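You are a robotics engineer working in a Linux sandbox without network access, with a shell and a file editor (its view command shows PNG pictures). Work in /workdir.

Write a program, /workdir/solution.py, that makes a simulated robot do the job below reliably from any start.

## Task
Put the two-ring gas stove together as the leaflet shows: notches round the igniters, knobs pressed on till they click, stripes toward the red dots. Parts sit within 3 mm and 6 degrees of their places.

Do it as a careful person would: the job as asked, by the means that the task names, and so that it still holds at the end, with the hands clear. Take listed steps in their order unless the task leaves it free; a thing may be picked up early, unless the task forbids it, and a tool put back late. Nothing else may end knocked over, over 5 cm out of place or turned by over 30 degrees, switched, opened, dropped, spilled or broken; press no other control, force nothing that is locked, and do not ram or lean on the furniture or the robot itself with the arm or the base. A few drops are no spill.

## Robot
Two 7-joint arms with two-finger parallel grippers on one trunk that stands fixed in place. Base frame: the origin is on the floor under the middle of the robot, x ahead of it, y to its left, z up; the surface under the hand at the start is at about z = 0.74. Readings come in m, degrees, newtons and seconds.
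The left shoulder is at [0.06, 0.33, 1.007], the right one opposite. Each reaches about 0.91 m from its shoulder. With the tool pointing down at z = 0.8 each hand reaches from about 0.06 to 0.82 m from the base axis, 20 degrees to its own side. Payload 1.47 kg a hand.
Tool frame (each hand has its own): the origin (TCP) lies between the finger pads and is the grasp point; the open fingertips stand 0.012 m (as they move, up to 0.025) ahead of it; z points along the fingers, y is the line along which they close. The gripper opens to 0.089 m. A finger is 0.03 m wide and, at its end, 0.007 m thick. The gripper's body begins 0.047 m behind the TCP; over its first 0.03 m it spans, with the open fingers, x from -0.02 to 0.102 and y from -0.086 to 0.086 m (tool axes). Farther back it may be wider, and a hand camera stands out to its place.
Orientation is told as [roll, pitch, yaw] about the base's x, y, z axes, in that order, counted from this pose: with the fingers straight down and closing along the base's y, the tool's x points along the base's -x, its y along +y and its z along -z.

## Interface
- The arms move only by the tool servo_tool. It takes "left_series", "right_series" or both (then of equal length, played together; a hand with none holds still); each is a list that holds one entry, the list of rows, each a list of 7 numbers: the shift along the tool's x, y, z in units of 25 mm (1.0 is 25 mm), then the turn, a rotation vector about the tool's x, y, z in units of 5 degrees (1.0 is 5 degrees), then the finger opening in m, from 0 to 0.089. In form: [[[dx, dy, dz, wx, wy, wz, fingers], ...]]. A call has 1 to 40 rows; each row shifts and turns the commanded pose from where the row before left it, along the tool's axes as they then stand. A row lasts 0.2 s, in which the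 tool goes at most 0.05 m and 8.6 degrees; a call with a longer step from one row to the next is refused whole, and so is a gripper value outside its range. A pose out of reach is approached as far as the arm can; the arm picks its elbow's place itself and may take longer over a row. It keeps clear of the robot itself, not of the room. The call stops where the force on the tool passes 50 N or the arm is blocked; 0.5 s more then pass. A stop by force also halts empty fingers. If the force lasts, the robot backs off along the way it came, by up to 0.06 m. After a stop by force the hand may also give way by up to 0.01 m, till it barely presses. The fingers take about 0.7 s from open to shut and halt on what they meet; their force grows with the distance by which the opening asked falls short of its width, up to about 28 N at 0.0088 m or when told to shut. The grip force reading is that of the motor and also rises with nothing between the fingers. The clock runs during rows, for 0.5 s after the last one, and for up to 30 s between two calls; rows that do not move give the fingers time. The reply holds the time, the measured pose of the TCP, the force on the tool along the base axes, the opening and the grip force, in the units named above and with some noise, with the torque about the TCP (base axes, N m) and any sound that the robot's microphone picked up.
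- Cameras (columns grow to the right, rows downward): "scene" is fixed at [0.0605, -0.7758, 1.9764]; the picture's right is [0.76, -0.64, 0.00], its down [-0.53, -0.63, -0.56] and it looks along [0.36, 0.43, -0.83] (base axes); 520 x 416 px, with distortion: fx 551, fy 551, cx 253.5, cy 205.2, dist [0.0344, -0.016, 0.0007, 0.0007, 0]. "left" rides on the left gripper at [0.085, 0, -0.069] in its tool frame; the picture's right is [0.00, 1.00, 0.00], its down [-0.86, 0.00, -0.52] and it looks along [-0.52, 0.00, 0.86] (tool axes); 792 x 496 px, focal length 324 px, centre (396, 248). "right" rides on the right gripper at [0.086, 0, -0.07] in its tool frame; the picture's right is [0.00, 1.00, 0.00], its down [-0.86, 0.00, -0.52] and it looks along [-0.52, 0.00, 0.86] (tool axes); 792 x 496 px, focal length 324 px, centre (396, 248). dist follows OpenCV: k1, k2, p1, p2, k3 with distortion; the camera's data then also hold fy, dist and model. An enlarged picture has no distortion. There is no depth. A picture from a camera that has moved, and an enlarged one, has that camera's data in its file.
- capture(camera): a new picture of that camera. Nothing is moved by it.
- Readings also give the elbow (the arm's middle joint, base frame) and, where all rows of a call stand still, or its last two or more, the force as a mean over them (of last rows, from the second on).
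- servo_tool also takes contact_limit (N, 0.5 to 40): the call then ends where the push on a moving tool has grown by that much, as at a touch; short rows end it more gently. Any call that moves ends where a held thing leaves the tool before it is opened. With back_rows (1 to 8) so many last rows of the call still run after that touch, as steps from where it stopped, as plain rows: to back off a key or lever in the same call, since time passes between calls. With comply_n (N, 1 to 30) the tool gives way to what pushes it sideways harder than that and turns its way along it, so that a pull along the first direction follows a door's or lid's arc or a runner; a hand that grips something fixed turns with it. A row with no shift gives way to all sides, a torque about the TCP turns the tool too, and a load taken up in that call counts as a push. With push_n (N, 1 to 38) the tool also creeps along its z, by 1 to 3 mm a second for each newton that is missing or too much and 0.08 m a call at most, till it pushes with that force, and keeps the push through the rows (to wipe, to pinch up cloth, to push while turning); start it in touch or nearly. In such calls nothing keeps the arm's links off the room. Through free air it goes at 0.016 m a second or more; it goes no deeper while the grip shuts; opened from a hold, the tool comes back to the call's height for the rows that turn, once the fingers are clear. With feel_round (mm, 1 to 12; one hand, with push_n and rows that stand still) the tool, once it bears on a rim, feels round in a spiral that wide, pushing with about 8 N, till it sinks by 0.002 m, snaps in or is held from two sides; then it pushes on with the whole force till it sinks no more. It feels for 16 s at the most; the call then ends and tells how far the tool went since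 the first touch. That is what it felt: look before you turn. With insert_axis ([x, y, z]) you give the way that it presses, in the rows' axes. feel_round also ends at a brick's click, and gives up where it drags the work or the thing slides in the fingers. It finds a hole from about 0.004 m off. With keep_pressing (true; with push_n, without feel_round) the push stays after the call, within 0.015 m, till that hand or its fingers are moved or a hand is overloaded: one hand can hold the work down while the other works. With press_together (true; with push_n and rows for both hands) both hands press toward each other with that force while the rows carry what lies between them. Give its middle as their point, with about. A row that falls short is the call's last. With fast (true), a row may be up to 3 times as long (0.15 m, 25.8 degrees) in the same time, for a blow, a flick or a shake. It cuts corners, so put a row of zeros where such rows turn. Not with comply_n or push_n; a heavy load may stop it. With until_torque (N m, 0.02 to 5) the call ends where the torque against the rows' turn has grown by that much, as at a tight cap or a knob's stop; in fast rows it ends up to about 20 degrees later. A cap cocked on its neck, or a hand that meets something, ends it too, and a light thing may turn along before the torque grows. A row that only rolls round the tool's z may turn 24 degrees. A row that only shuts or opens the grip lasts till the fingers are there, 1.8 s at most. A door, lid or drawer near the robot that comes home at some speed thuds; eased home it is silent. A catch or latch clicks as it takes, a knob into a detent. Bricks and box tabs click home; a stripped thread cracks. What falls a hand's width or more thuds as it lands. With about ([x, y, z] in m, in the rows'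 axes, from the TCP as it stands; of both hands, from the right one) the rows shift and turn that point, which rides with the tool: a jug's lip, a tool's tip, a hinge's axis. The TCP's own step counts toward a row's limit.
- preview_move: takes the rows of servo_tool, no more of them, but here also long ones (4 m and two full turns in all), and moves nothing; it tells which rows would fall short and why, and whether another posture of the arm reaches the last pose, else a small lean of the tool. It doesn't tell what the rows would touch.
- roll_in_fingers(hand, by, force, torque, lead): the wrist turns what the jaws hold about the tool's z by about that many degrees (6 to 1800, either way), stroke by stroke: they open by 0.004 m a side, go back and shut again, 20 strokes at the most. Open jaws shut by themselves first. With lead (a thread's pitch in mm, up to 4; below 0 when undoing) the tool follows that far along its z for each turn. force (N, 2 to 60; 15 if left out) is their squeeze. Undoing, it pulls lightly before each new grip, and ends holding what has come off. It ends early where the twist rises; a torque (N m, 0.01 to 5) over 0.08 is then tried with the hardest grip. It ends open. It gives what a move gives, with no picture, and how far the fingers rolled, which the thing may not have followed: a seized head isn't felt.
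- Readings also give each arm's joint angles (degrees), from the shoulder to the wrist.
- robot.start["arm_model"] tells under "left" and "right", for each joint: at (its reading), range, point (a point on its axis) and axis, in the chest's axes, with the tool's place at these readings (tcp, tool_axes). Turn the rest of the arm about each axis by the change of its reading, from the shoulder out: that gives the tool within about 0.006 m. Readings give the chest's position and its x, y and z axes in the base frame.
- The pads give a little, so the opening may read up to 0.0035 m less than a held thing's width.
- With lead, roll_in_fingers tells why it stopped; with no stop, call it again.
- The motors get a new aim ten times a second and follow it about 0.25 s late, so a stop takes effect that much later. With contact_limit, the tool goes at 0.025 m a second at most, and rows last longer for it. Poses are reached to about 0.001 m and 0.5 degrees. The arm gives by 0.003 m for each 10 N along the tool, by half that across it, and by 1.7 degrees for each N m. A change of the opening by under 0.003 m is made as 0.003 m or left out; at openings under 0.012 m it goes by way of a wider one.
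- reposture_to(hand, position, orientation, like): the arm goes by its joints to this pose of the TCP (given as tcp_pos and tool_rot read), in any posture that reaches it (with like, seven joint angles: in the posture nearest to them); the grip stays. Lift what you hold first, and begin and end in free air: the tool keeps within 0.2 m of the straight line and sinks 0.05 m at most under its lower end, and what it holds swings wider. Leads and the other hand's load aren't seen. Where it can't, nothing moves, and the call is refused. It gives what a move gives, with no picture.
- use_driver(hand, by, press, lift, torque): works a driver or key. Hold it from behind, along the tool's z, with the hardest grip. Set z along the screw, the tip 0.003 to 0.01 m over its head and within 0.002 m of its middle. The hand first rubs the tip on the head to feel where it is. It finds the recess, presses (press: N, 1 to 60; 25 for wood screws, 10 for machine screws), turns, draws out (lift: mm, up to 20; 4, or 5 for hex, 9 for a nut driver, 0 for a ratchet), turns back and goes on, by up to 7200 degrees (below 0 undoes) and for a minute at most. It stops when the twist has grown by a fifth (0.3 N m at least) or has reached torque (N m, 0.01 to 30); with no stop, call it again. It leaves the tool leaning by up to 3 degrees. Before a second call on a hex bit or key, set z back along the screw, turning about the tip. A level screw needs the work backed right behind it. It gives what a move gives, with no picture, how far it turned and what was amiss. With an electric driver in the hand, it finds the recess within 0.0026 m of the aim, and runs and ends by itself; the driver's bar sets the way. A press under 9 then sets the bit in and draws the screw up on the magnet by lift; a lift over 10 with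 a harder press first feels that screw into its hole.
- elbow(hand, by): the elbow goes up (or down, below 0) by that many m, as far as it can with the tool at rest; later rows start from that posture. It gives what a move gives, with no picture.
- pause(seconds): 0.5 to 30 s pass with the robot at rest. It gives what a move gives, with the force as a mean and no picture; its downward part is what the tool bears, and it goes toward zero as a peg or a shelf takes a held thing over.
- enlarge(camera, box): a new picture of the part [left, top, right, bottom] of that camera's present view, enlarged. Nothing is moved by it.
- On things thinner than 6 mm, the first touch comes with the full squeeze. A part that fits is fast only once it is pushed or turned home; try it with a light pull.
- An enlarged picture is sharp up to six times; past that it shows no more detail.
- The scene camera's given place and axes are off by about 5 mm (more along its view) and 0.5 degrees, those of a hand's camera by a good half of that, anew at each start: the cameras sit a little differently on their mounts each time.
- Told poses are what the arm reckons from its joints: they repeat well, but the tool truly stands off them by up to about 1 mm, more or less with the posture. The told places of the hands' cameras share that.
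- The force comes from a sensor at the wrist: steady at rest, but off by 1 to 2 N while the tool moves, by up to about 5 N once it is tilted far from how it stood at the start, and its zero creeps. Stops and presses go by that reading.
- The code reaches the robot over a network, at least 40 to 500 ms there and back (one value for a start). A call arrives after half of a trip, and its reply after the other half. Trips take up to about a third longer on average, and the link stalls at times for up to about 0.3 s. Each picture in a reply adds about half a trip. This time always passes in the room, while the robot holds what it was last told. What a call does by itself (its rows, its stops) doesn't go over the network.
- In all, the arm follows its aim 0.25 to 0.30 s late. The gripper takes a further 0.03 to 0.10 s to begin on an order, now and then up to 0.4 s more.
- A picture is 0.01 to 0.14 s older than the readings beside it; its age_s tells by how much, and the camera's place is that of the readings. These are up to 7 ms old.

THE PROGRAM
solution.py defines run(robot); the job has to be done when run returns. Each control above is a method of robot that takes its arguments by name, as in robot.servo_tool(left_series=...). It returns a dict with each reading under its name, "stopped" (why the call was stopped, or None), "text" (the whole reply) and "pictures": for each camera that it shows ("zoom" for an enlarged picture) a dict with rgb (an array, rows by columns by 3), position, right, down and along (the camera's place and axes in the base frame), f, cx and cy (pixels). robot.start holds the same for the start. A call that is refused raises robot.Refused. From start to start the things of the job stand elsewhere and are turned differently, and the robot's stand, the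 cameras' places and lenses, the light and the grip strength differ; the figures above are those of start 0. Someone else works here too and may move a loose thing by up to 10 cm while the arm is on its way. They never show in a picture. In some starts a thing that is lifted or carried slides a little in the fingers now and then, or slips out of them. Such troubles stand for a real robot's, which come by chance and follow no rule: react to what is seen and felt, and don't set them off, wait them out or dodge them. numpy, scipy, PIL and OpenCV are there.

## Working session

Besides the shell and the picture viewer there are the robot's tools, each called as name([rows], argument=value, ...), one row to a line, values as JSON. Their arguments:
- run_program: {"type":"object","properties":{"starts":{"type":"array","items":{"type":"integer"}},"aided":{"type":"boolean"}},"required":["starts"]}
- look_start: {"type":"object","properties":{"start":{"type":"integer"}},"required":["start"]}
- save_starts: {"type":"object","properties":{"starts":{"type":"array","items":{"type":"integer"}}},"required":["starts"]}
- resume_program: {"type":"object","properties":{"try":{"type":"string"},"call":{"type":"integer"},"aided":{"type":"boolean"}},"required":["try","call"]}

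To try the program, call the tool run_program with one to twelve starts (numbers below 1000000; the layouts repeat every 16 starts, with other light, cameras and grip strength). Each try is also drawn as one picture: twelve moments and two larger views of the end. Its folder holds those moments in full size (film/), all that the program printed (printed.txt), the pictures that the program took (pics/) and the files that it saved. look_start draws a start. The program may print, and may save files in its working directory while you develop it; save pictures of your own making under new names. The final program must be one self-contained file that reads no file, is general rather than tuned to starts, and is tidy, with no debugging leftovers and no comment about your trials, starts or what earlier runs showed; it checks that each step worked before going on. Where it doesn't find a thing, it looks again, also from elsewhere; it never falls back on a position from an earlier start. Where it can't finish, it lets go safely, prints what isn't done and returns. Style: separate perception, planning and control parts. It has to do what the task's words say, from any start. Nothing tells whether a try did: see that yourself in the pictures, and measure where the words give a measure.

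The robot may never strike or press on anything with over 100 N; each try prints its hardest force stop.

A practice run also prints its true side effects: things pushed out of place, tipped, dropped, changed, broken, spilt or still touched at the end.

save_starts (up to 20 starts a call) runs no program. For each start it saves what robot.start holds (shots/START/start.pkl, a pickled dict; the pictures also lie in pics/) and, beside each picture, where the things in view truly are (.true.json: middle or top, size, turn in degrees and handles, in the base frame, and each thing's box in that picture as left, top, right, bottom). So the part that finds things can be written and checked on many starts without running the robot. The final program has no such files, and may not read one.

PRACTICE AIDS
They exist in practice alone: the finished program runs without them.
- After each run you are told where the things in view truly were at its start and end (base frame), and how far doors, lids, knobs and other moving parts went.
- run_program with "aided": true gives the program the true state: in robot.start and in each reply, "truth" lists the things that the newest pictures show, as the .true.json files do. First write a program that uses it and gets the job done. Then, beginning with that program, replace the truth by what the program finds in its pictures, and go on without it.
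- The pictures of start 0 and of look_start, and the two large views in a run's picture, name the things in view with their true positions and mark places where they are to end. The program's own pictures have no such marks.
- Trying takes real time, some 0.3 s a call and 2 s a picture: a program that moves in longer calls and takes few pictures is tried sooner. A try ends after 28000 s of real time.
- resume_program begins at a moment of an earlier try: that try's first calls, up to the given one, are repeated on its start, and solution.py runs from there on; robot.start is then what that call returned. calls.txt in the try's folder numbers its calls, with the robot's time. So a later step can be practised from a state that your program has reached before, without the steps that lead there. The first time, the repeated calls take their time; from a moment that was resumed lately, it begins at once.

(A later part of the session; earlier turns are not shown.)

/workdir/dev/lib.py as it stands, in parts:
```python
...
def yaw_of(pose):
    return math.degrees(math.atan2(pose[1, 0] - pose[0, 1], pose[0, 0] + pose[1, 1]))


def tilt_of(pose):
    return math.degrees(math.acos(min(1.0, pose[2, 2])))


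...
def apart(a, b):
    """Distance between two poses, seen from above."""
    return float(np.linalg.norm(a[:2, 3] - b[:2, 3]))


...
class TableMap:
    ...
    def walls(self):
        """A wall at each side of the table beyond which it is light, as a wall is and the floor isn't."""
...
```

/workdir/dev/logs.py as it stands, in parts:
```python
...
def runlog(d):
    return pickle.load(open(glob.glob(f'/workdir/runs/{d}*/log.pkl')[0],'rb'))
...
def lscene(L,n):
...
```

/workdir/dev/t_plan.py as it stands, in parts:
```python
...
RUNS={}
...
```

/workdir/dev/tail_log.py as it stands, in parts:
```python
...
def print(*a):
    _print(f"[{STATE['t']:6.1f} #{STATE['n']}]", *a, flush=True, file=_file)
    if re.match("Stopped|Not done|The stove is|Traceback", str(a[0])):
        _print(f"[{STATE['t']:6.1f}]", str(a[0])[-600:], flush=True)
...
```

```bash
cd /workdir && tail -16 /tmp/bash_jobs.1000/b2784e293a39/stdout; export OMP_NUM_THREADS=1 OPENBLAS_NUM_THREADS=1; cat > dev/t_why5.py <<'EOF'
import sys; sys.path.insert(0,'/workdir/dev')
from t_plan import *
for lay in (5,8):
    L=runlog(RUNS[lay]); sc=lscene(L,L['scenes'][0]['n']+1); part=sc.parts[6]
    T=[t for e in L['views'][:30] for t in e['truth'] if t['name']=='large burner lid'][0]
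    print(RUNS[lay],part.pose[:3,3],tilt_of(part.pose),T['centre'],T['tilt'],[ (b.pose[:2,3],yaw_of(b.pose)) for b in sc.furnishings], sc.walls[0].pose[1,3])
    print([ (p.kind.name,p.pose[:3,3].round(3)) for p in sc.parts if apart(p.pose,part.pose)<0.2])
EOF
python3 dev/t_why5.py; grep -h -A12 "== large burner lid" runs/015_start37/*.txt runs/018_start40/*.txt | cut -c1-170
```

```text
 0 l0.0/0/52  r0.0/0/49  l0.0/0/56  r0.0/0/52  l0.0/0/58  r0.0/0/54  l0.0/0/58  r0.0/0/55  l0.0/0/55  r0.0/0/53  l0.0/0/49  r0.0/0/46   legs 96 39s
 1 l0.0/0/50  r0.0/0/50  l1.1/0/53  r0.0/0/62  l0.0/0/55  r0.0/0/56  l3.3/40/30 r0.0/0/56  l0.0/0/54  r0.0/0/54  l0.0/0/47  r0.0/0/47   legs 97 24s
 2 l0.0/0/55  r0.0/0/55  l1.1/0/59  r0.0/0/60  l0.0/0/61  r0.0/0/62  l1.3/8/48  r1.3/8/49  l0.7/8/47  r0.0/0/57  l5.7/8/44  r5.7/8/60   legs 97 20s
 3 l0.0/0/52  r0.0/0/49  l0.0/0/56  r0.0/0/52  l0.0/0/58  r0.0/0/54  l0.7/8/45  r0.6/0/55  l0.0/0/55  r0.0/0/53  l1.2/0/49  r0.0/0/51   legs 97 29s
 4 r0.0/0/48  l0.0/0/42  l0.0/0/56  r0.0/0/42  l0.0/0/58  r0.0/0/44  l1.3/8/45  r0.7/8/35  l0.0/0/55  r0.0/0/50  r0.0/0/63  l0.0/0/44   legs 96 23s
 5 l0.0/0/48  r0.0/0/55  l1.1/0/50  r1.1/0/60  l0.0/0/52  r0.0/0/62  [FAIL large burner lid: no hand can get a grip on it] r0.6/0/62  l0.0/0/51  r0.0/0/57  l0.0/0/45  r0.0/0/51   legs 91 139s
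 6 l0.0/0/52  r0.0/0/58  l0.0/0/55  r0.7/8/52  l0.0/0/58  r0.7/8/54  l0.7/8/45  r1.9/16/40 l0.0/0/56  r1.3/16/37 l0.0/0/48  r0.0/0/55   legs 96 15s
 7 l0.0/0/55  r0.0/0/54  l0.7/8/47  r0.0/0/58  l0.0/0/63  r0.0/0/60  l1.3/8/49  r1.3/8/47  l0.0/0/58  r2.0/24/32 l1.3/16/33 r0.0/0/49   legs 96 13s
 8 l0.0/0/51  r0.0/0/57  l1.1/0/58  r0.7/8/50  l0.0/0/57  r0.7/8/52  [FAIL large burner lid: no hand can get a grip on it] r0.7/8/53  l1.3/16/38 r1.3/16/36 l0.0/0/47  r0.0/0/54   legs 92 111s
 9 l0.0/0/44  r0.0/0/44  l0.0/0/46  r0.0/0/46  l0.0/0/48  r0.0/0/48  l0.6/0/48  r0.0/0/49  l0.0/0/50  r0.0/0/54  l0.0/0/44  r0.0/0/46   legs 99 30s
10 l0.0/0/43  r0.0/0/45  l0.0/0/44  r0.0/0/48  l0.0/0/47  r0.0/0/50  l0.0/0/47  r0.0/0/50  l0.0/0/50  r0.0/0/55  l0.7/8/53  r0.0/0/45   legs 99 28s
11 l0.0/0/49  r0.0/0/45  l0.0/0/57  r0.0/0/48  l0.0/0/53  r0.0/0/50  l0.6/0/54  r0.0/0/51  l0.0/0/59  r0.0/0/56  r0.7/8/66  r0.0/0/44   legs 94 37s
12 l0.0/0/49  r0.0/0/52  l0.0/0/52  r0.0/0/57  l0.0/0/54  r0.0/0/59  l0.6/0/54  r2.0/24/19 l0.0/0/53  r0.0/0/55  l7.0/24/30 r0.0/0/49   legs 98 34s
13 l0.0/0/50  r0.0/0/50  l0.0/0/53  r0.0/0/54  l0.0/0/55  r0.0/0/56  l2.7/32/29 r0.6/0/57  l0.7/8/44  r0.7/8/44  l0.0/0/47  r0.0/0/47   legs 96 23s
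14 l0.0/0/45  r0.0/0/48  l0.0/0/47  r0.0/0/52  l0.0/0/50  r0.0/0/54  l0.0/0/50  r0.0/0/54  l0.0/0/51  r0.0/0/52  l0.0/0/44  r0.0/0/51   legs 97 36s
15 l0.0/0/51  r0.0/0/58  l1.1/0/56  r0.7/8/52  l0.0/0/57  r0.7/8/54  l1.3/16/32 r1.3/16/39 l2.0/24/34 r0.0/0/61  l0.0/0/48  r0.0/0/55   legs 96 12s
020_start53 [0.65 0.19 0.79] 3.439828180819327 [0.809, 0.432, 0.744] 0 [(array([0.59, 0.44]), 2.5), (array([ 0.6 , -0.23]), -0.5), (array([0.81, 0.12]), -4.5)] 0.7260000000000014
[('large burner head', array([0.56, 0.35, 0.75])), ('large flame ring', array([0.64, 0.36, 0.75])), ('large burner lid', array([0.65, 0.19, 0.79])), ('knob', array([0.71, 0.33, 0.75]))]
020_start56 [0.69 0.19 0.8 ] 6.807559687433008 [0.781, 0.357, 0.753] 0 [(array([0.66, 0.44]), -0.5), (array([ 0.67, -0.24]), -0.5), (array([0.89, 0.14]), 5.5)] 0.7260000000000014
[('large burner lid', array([0.69, 0.19, 0.8 ]))]
[ 359.4 #250] == large burner lid (try 0)
[ 366.1 #255]      remeasure: q 1.18 (0.8091 0.4326 0.7405 yaw -0.0 tilt 1.3) moved [ 1.23 -0.13 -0.15] [1.51 0.91 0.  ] err[0.22 0.51 0.96 1.33 0.  ]
[ 366.1 #255]      remeasure: q 1.18 (0.8091 0.4325 0.7404 yaw -0.0 tilt 1.5) moved [-0.01 -0.02 -0.07] [ 0.02  0.14 -0.  ] err[0.22 0.5  0.88 1.46 0.  ]
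[ 366.1 #255]    grip: left final True cost 1.3 tilt 16 spin 182 open 0.069
[ 371.7 #259]      remeasure: q 1.07 (0.8090 0.4325 0.7408 yaw -0.0 tilt 0.1) moved [-0.09 -0.09  0.87] [-0.01  0.09  0.  ] err[0.05 0.47 1.32 0.09 0.  ]
[ 371.7 #259]      remeasure: q 1.06 (0.8087 0.4324 0.7402 yaw -0.0 tilt 0.6) moved [-0.31 -0.05 -0.6 ] [-0.09  0.46  0.  ] err[-0.23  0.43  0.72  0.56  0.  ]
[ 378.3 #262]    grasp: width 0.0544
[ 385.6 #267]      measure_load: q 0.98 (0.5985 0.2100 0.8424 yaw -30.0 tilt 0.4) moved [-0.28 -0.21 -1.14] [0.  0.5 0. ] err[-0.5  -0.03 -0.09  0.43  0.  ]
[ 385.6 #268]      guide: match 0.85 (0.6463 0.1928 0.8118 yaw -59.9 tilt 0.0) moved [0.34 0.16 0.12]
[ 394.4 #274]    ~ left servo_tool {'contact_limit': 4.5} | row 7 (left hand): touch |  F [0.8, 0.0, 0.1]
[ 394.4 #274]    lower: left over 0.1 mm
[ 398.4 #278]      is_in_place: q 1.10 (0.6473 0.1929 0.8188 yaw -29.9 tilt 0.6) moved [0.87 0.57 0.21] [-0.01  0.56  0.  ] err[ 0.38 -0.16  0.32  0.56  0.  ]
[ 398.4 #278] The large burner lid is in place.
--
[ 431.7 #216] == large burner lid (try 1)
[ 440.5 #221]      remeasure: q 1.18 (0.7815 0.3570 0.7493 yaw -0.0 tilt 0.7) moved [-0.37 -0.26  1.58] [ 0.41  1.38 -0.  ] err[0.56 0.01 0.78 0.74 0.  ]
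[ 440.5 #221]      remeasure: q 1.18 (0.7815 0.3570 0.7493 yaw -0.0 tilt 0.9) moved [-0.02 -0.02  0.  ] [-0.   0.2 -0. ] err[ 0.56 -0.01  0.78  0.94  0.  ]
[ 440.5 #221]    grip: left final True cost 0.7 tilt 8 spin 220 open 0.069
[ 449.6 #225]      remeasure: q 0.97 (0.7811 0.3570 0.7492 yaw -0.0 tilt 5.1) moved [-0.36 -0.03  0.44] [-2.32  4.57 -0.  ] err[0.5  0.14 0.68 5.12 0.  ]
[ 449.6 #225]      remeasure: q 0.95 (0.7806 0.3569 0.7482 yaw 0.0 tilt 5.8) moved [-0.42  0.01 -1.02] [-0.99  0.21  0.  ] err[ 0.02  0.19 -0.31  5.81  0.  ]
[ 449.6 #225]    grip: left final True cost 1.3 tilt 12 spin 177 open 0.069
[ 457.4 #229]      remeasure: q 1.01 (0.7814 0.3571 0.7499 yaw -0.0 tilt 0.5) moved [0.2  0.15 0.71] [ 2.82 -4.74  0.  ] err[0.38 0.09 1.38 0.54 0.  ]
[ 457.4 #229]      remeasure: q 1.07 (0.7814 0.3573 0.7495 yaw -0.0 tilt 0.4) moved [ 0.04  0.14 -0.43] [-0.14  0.28 -0.  ] err[0.45 0.25 0.96 0.39 0.  ]
[ 457.4 #229]    grip: left final True cost 0.7 tilt 8 spin 220 open 0.069
[ 464.9 #233]      remeasure: q 0.99 (0.7813 0.3572 0.7499 yaw -0.0 tilt 0.6) moved [-0.07  0.04  0.91] [ 0.53 -0.19  0.  ] err[0.31 0.13 1.36 0.56 0.  ]
[ 464.9 #233]      remeasure: q 1.01 (0.7811 0.3573 0.7498 yaw -0.0 tilt 0.3) moved [-0.26  0.1  -0.11] [-0.22  0.14  0.  ] err[0.06 0.25 1.25 0.32 0.  ]
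[ 474.1 #236]    grasp: width 0.0552
```

```bash
cd /workdir && mkdir -p bak/v4 && cp -r src bak/v4/ && cp solution.py bak/v4/ && wc -l src/* && ls runs | tail -20 && cat src/a_geometry.py src/b_shapes.py
```

```text
  104 src/a_geometry.py
  242 src/b_shapes.py
  628 src/c_perception.py
  405 src/d_planning.py
  185 src/e_control.py
  349 src/f_job.py
 1913 total
019_start51
020_start52
020_start53
020_start54
020_start55
020_start56
021_start48
022_start48
023_start48
024_start48
025_start57
025_start58
025_start59
025_start60
026_start61
026_start62
026_start63
026_start64
027_start63
028_start63
"""Put a two-ring gas stove together, in the order of its leaflet.

Parts of this file: geometry, shapes of the things, perception, planning, control, and the job.
Poses are 4x4 matrices in the base frame; lengths are in m and angles in degrees, except in the
tables of shapes, which are in mm.
"""
import itertools
import math
from dataclasses import dataclass, field, replace
from functools import cached_property, lru_cache

import cv2
import numpy as np
from scipy.optimize import least_squares
from scipy.spatial.transform import Rotation

MM = 0.001


class Setback(Exception):
    """A step didn't work; it can be tried again after a new look."""


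# ======================================================================================
# Geometry
# ======================================================================================

def frame(position=(0, 0, 0), rotation=np.eye(3)):
    pose = np.eye(4)
    pose[:3, :3], pose[:3, 3] = rotation, position
    return pose


def turn(axis, degrees):
    return frame(rotation=Rotation.from_euler(axis, degrees, degrees=True).as_matrix())


def inverse(pose):
    return frame(-pose[:3, :3].T @ pose[:3, 3], pose[:3, :3].T)


def carried(pose, points):
    return np.asarray(points) @ pose[:3, :3].T + pose[:3, 3]


def moved(pose, by):
    return frame(by) @ pose


def raised(pose, by):
    return moved(pose, (0, 0, by))


def level(position, yaw=0.0):
    return frame(position) @ turn("z", yaw)


def yaw_of(pose):
    return math.degrees(math.atan2(pose[1, 0] - pose[0, 1], pose[0, 0] + pose[1, 1]))


def tilt_of(pose):
    return math.degrees(math.acos(min(1.0, pose[2, 2])))


def bearing(vector):
    return math.degrees(math.atan2(vector[1], vector[0]))


def wrapped(degrees, period=360.0):
    return (degrees + period / 2) % period - period / 2


def apart(a, b):
    """Distance between two poses, seen from above."""
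    return float(np.linalg.norm(a[:2, 3] - b[:2, 3]))


def rotation_between(a, b):
    """Rotation vector, in degrees and in a's axes, that turns pose a into pose b."""
    return Rotation.from_matrix(a[:3, :3].T @ b[:3, :3]).as_rotvec(degrees=True)


def is_near(a, b, distance, degrees):
    return math.dist(a[:3, 3], b[:3, 3]) < distance and np.linalg.norm(rotation_between(a, b)) < degrees


def circle(radius, count):
    angles = np.linspace(0, 2 * np.pi, count, endpoint=False)
    return radius * np.c_[np.cos(angles), np.sin(angles), np.zeros(count)]


def halfway(a, b):
    return level((a[:3, 3] + b[:3, 3]) / 2, yaw_of(a) + wrapped(yaw_of(b) - yaw_of(a)) / 2)


FINGERS_DOWN = frame(rotation=np.diag([-1.0, 1.0, -1.0]))


def tool_pose(position, yaw, pitch=0.0):
    """The tool pointing down, then pitched about its closing line (camera side up) and yawed."""
    return level(position, yaw) @ turn("y", pitch) @ FINGERS_DOWN


# ======================================================================================
# Shapes: edges to look for, and solids that hide things and must not be hit
# ======================================================================================

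class Shape:
    """circles: (r, z[, x, y]); lines: (from, to); tubes: (inner r, outer r, z0, z1[, x, y]);
    boxes: (low corner, high corner). All in mm. Lines are the marks that show the yaw."""

    def __init__(self, circles=(), lines=(), tubes=(), boxes=(), spacing=2.5, line_spacing=2.5):
        points, tangents = [np.zeros((0, 3))], [np.zeros((0, 3))]
        for radius, z, x, y in ((*entry, 0, 0)[:4] for entry in circles):
            outward = circle(1, max(16, int(2 * np.pi * radius / spacing)))
            points.append(radius * outward + (x, y, z))
            tangents.append(np.cross((0, 0, 1), outward))
        round_count = sum(map(len, points))
        for start, end in np.array(lines, float).reshape(-1, 2, 3):
            length = np.linalg.norm(end - start)
            count = max(2, int(length / line_spacing))
            points.append(start + np.outer((np.arange(count) + 0.5) / count, end - start))
            tangents.append(np.tile((end - start) / length, (count, 1)))
        self.points, self.tangents = np.vstack(points) * MM, np.vstack(tangents)
        self.is_mark = np.arange(len(self.points)) >= round_count
        self.tubes = np.array([(*tube, 0, 0)[:6] for tube in tubes], float).reshape(-1, 6) * MM
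        self.boxes = np.array(boxes, float).reshape(-1, 2, 3) * MM

    @cached_property
    def probes(self):
        """The points that are tested against other solids."""
        return np.vstack([self.points, *(list(itertools.product(*np.linspace(*box, 3).T)) for box in self.boxes)])

    @cached_property
    def filling(self):
        """Points spread evenly through the solids."""
        points = np.random.default_rng(0).uniform(self.probes.min(0), self.probes.max(0), (4000, 3))
        return points[self.distance(points) < 0][:200]

    @cached_property
    def middle(self):
        return (self.probes.min(0) + self.probes.max(0)) / 2

    @cached_property
    def radius(self):
        return float(np.linalg.norm(self.probes - self.middle, axis=1).max())

    def distance(self, points):
        """Distance from points, in the shape's frame, to the nearest solid; below 0 inside."""
        nearest = np.full(points.shape[:-1], np.inf)
        gaps = [np.maximum(low - points, points - high) for low, high in self.boxes]
        for inner, outer, z0, z1, x, y in self.tubes:
            r, z = np.hypot(points[..., 0] - x, points[..., 1] - y), points[..., 2]
            radial = np.maximum(r - outer, inner - r) if inner else r - outer
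            gaps.append(np.stack([radial, np.maximum(z0 - z, z - z1)], -1))
        for gap in gaps:
            outside = np.linalg.norm(np.maximum(gap, 0), axis=-1)
            nearest = np.minimum(nearest, outside + np.minimum(gap.max(-1), 0))
        return nearest

    def top(self, points):
        """The height of the solids over each point; minus infinity beside them and at a box's rounded brim."""
        heights = np.full(points.shape[:-1], -np.inf)
        for low, high in self.boxes:
            over = ((points > low + 4 * MM) & (points < high - 4 * MM))[..., :2].all(-1)
            heights[over] = np.maximum(heights[over], high[2])
        for inner, outer, _, z1, x, y in self.tubes:
            r = np.hypot(points[..., 0] - x, points[..., 1] - y)
            over = (r >= inner) & (r < outer)
            heights[over] = np.maximum(heights[over], z1)
        return heights

    def hides(self, points, eye, skin):
        """Which points the solids, grown by skin, hide from the eye (all in the shape's frame)."""
        rays = eye - points
        rays[np.abs(rays) < 1e-9] = 1e-9
        first = 1.2 * MM / np.linalg.norm(rays, axis=1)
        hidden = np.zeros(len(points), bool)
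        for low, high in self.boxes:
            a, b = (low - skin - points) / rays, (high + skin - points) / rays
            hidden |= np.maximum(np.minimum(a, b).max(1), first) < np.minimum(np.maximum(a, b).min(1), 1)
        for inner, outer, z0, z1, x, y in self.tubes:
            a, b = (z0 - skin - points[:, 2]) / rays[:, 2], (z1 + skin - points[:, 2]) / rays[:, 2]
            enter, leave = np.maximum(np.minimum(a, b), first), np.minimum(np.maximum(a, b), 1)
            start, way = points[:, :2] - (x, y), rays[:, :2]
            closest = np.clip(-(start * way).sum(1) / (way * way).sum(1), enter, leave)
            radii = np.array([np.linalg.norm(start + way * t[:, None], axis=1) for t in (enter, leave, closest)])
            hidden |= (enter < leave) & (radii.min(0) < outer + skin) & (radii.max(0) > inner - skin)
        return hidden


def outline(x0, x1, y0, y1, z):
    corners = [(x0, y0, z), (x1, y0, z), (x1, y1, z), (x0, y1, z)]
    return list(zip(corners, corners[1:] + corners[:1]))


def quartered(pairs):
    """Pairs of points, repeated in the four quarter turns about z."""
    turns = [turn("z", 90 * i)[:3, :3] for i in range(4)]
    return [np.array(pair) @ rotation.T for pair in pairs for rotation in turns]


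def dish_shape():
    return Shape(circles=[(58, 13), (55.85, 13), (31.9, 2), (53, 2)], spacing=4,
                 tubes=[(31.9, 55.85, 0, 2), (55.85, 58, 3, 13)])


def head_shape(radius, spigot, bore, notch):
    rim = radius - 0.7
    shape = Shape(circles=[(radius, 0.4), (radius - 0.25, 12), (spigot - 0.1, 12), (spigot - 0.1, 16.7), (bore, 17)],
                  lines=[((notch, -3.5, 12), (notch, 3.5, 12))]
                  + [((notch, y, 12), (rim, y, 12)) for y in (-3.5, 3.5)], line_spacing=0.5,
                  tubes=[(bore, radius, 0, 12), (bore, spigot, 12, 17)])
    keep = shape.is_mark | (shape.points[:, 0] < notch * MM) | (np.abs(shape.points[:, 1]) > 4 * MM)
    shape.points, shape.tangents, shape.is_mark = shape.points[keep], shape.tangents[keep], shape.is_mark[keep]
    return shape


def ring_shape(radius, bore):
    return Shape(circles=[(radius, 11), (radius, 0), (bore + 1, 11), (bore, 10), (bore, 1)], spacing=2,
                 tubes=[(bore, radius, 0, 11)])


def lid_shape(radius):
    return Shape(circles=[(radius, 0), (radius, 6.8), (radius - 2.3, 0), (radius - 3.55, 0.4)], spacing=1.5,
                 tubes=[(0, radius, 0, 6.8)])


def support_shape():
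    arm = [((32, y, z), (66, y, z)) for y in (-1.9, 1.9) for z in (38, 46)]
    post = [((x, y, 9), (x, y, top)) for y in (-1.9, 1.9) for x, top in ((60, 38), (66, 46))]
    prongs = quartered([((32, -1.9, 38), (66, 1.9, 46)), ((60, -1.9, 8), (66, 1.9, 38))])
    return Shape(circles=[(63.9, 0), (63.9, 8), (60.1, 8), (60.1, 0)], lines=quartered(arm + post), spacing=5,
                 line_spacing=4, tubes=[(60.1, 63.9, 0, 8)], boxes=[(p.min(0), p.max(0)) for p in prongs])


def knob_shape():
    foot = [((-14, y, 13), (14, y, 13)) for y in (-5.5, 5.5)]
    return Shape(circles=[(16.9, 0), (16.9, 12.5), (3.6, 0)], spacing=1.5, line_spacing=1.5,
                 lines=outline(2, 15, -1.5, 1.5, 26) + outline(-15.7, 15.7, -5.2, 5.2, 25.3) + foot,
                 tubes=[(0, 16.9, 0, 12.6)], boxes=[((-15.7, -5.2, 12.6), (15.7, 5.2, 25.3))])


def seat_shape(spigot, igniter):
    """A burner's seat on the stove; the igniter stands on its -x side."""
    return Shape(circles=[(30.9, 0), (30.9, 2), (29.3, 3.5), (spigot, 3.5), (spigot, 12), (spigot - 0.6, 12.5),
                          (spigot - 4, 12.2), (2.2, 18, -igniter, 0)],
                 tubes=[(0, 30.9, 0, 2), (0, 29.3, 2, 3.5), (spigot - 4, spigot, 3.5, 12.2),
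                        (0, 2.2, 3.5, 18.5, -igniter, 0)])


# The stove's frame: on its top, midway between the red dots; x to the back, y to the large burner.
BURNER_Y = {"large": 93.0, "small": -93.0}
SEAT_X, STEM_X = 96.5, -25.2
STOVE_HEIGHT = 56.5
ROUGH_TABLE_HEIGHT = 0.74
DOTS = np.array([(0, y, 0) for y in BURNER_Y.values()]) * MM
STOVE = Shape(circles=[(r, z, x, y) for y in BURNER_Y.values()
                       for r, z, x in ((30.9, 2, SEAT_X), (9, 2, STEM_X), (4, 0, 0))],
              lines=outline(-55, 201, -188, 188, -1), line_spacing=12,
              boxes=[((-57, -190, -STOVE_HEIGHT), (203, 190, 0)), ((203, -140, -45), (218, -110, -15))])
SEATS = {"large": seat_shape(12, 26.7), "small": seat_shape(8, 21.2)}
STEM = Shape(circles=[(9, 0), (9, 2), (3, 2), (3, 13.2), (2.1, 14.4), (4, 0, -STEM_X, 0)], spacing=1,
             tubes=[(0, 9, 0, 2), (0, 3, 2, 13.4)])
BOARD = Shape(lines=outline(-165, 165, -122.5, 122.5, 8.8), line_spacing=4, boxes=[((-165, -122.5, 0), (165, 122.5, 8.8))])
BOARD_HEIGHT = 8.8 * MM
TABLE = Shape(boxes=[((0, -2000, -40), (2000, 2000, 0))])
WALL = Shape(boxes=[((-10, -2000, 0), (500, 2000, 2500))])
# The leaflet leans back on a stand; its frame is at the middle of its front foot.
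LEAFLET = Shape(lines=[((-6, y, 0), (90, y, 270)) for y in (-216, 216)] + [((90, -216, 270), (90, 216, 270))],
                line_spacing=10, boxes=[((16 * i - 6, -216, 44 * i), (193, 216, 44 * i + 50)) for i in range(6)])


# Ways in which a part can come to lie, each as the tilts to try.
FLAT, LEANING, ON_ITS_SIDE, OVERTURNED = (0,), (16, 32), (90,), (131, 148, 164, 180)
TIPPED = 55.0


@dataclass(frozen=True, eq=False)
class Kind:
    """A kind of part. period: the turn after which it looks the same (0 if round); seat: the height of its
    foot over the stove's top once it is in place; sink: how far it goes down into or over what takes it;
    usual_match: the share of its edges that a picture shows as a rule; lies: how it can lie after a fall."""
    name: str
    shape: Shape
    finish: str
    period: float
    seat: float
    sink: float
    usual_match: float
    lies: tuple = (FLAT, LEANING, ON_ITS_SIDE, OVERTURNED)


DISH = Kind("drip dish", dish_shape(), "metal", 0, 0, 4 * MM, 0.7, (FLAT, LEANING))
HEADS = {size: Kind(f"{size} burner head", head_shape(*radii), "metal", 360, 3.5 * MM, 15 * MM, 0.55)
         for size, radii in (("large", (28.8, 15.9, 12.7, 23.6)), ("small", (23.4, 11.9, 8.7, 17.7)))}
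RINGS = {size: Kind(f"{size} flame ring", ring_shape(*radii), "brass", 0, 15.5 * MM, 5 * MM, 0.67,
                    (FLAT, LEANING, ON_ITS_SIDE))
         for size, radii in (("large", (23.55, 16.6)), ("small", (18, 12.6)))}
LIDS = {size: Kind(f"{size} burner lid", lid_shape(radius), "enamel", 0, 22.3 * MM, 5 * MM, 0.72)
        for size, radius in (("large", 27.7), ("small", 22.28))}
SUPPORT = Kind("pan support", support_shape(), "enamel", 90, 0, 13 * MM, 0.54, (FLAT, LEANING))
KNOB = Kind("knob", knob_shape(), "plain", 360, 2.5 * MM, 12 * MM, 0.52)


@dataclass(eq=False)
class Body:
    """A shape at a pose."""
    shape: Shape
    pose: np.ndarray

    def distance(self, points):
        return self.shape.distance(carried(inverse(self.pose), points))

    def top(self, points):
        """The body's height over each point, as if it stood level."""
        return self.pose[2, 3] + self.shape.top(carried(inverse(level(self.pose[:3, 3], yaw_of(self.pose))), points))


# The hand, in its tool frame.
OPEN = 0.089


def finger_tip(width):
    """How far the fingertips stand ahead of the TCP; the fingers swing on 55 mm links."""
    return math.sqrt(0.055 ** 2 - (width / 2 - 0.009) ** 2) - 0.030


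def finger_boxes(width):
    gap, tip = width / 2 / MM, finger_tip(width) / MM
    finger = [((-15, gap, tip - 45), (15, gap + 7, tip)), ((-9, gap + 7, tip - 50), (9, gap + 14, tip - 8)),
              ((-18, gap, -47), (18, gap + 36, tip - 42))]
    return finger + [((low[0], -high[1], low[2]), (high[0], -low[1], high[2])) for low, high in finger]


@lru_cache
def hand_shape(width):
    """Fingers, links, camera, body and wrist; all but the fingers with some room to spare."""
    span = max(width / 2 / MM + 46, 62)
    boxes = [((-24, -span, -85), (24, span, -44)), ((50, -28, -150), (112, 28, -43)),
             ((-65, -65, -150), (60, 65, -80))]
    return Shape(circles=[(120, -200), (120, -320)], spacing=25, boxes=finger_boxes(width) + boxes,
                 tubes=[(0, 65, -200, -150), (0, 120, -320, -200)])
```

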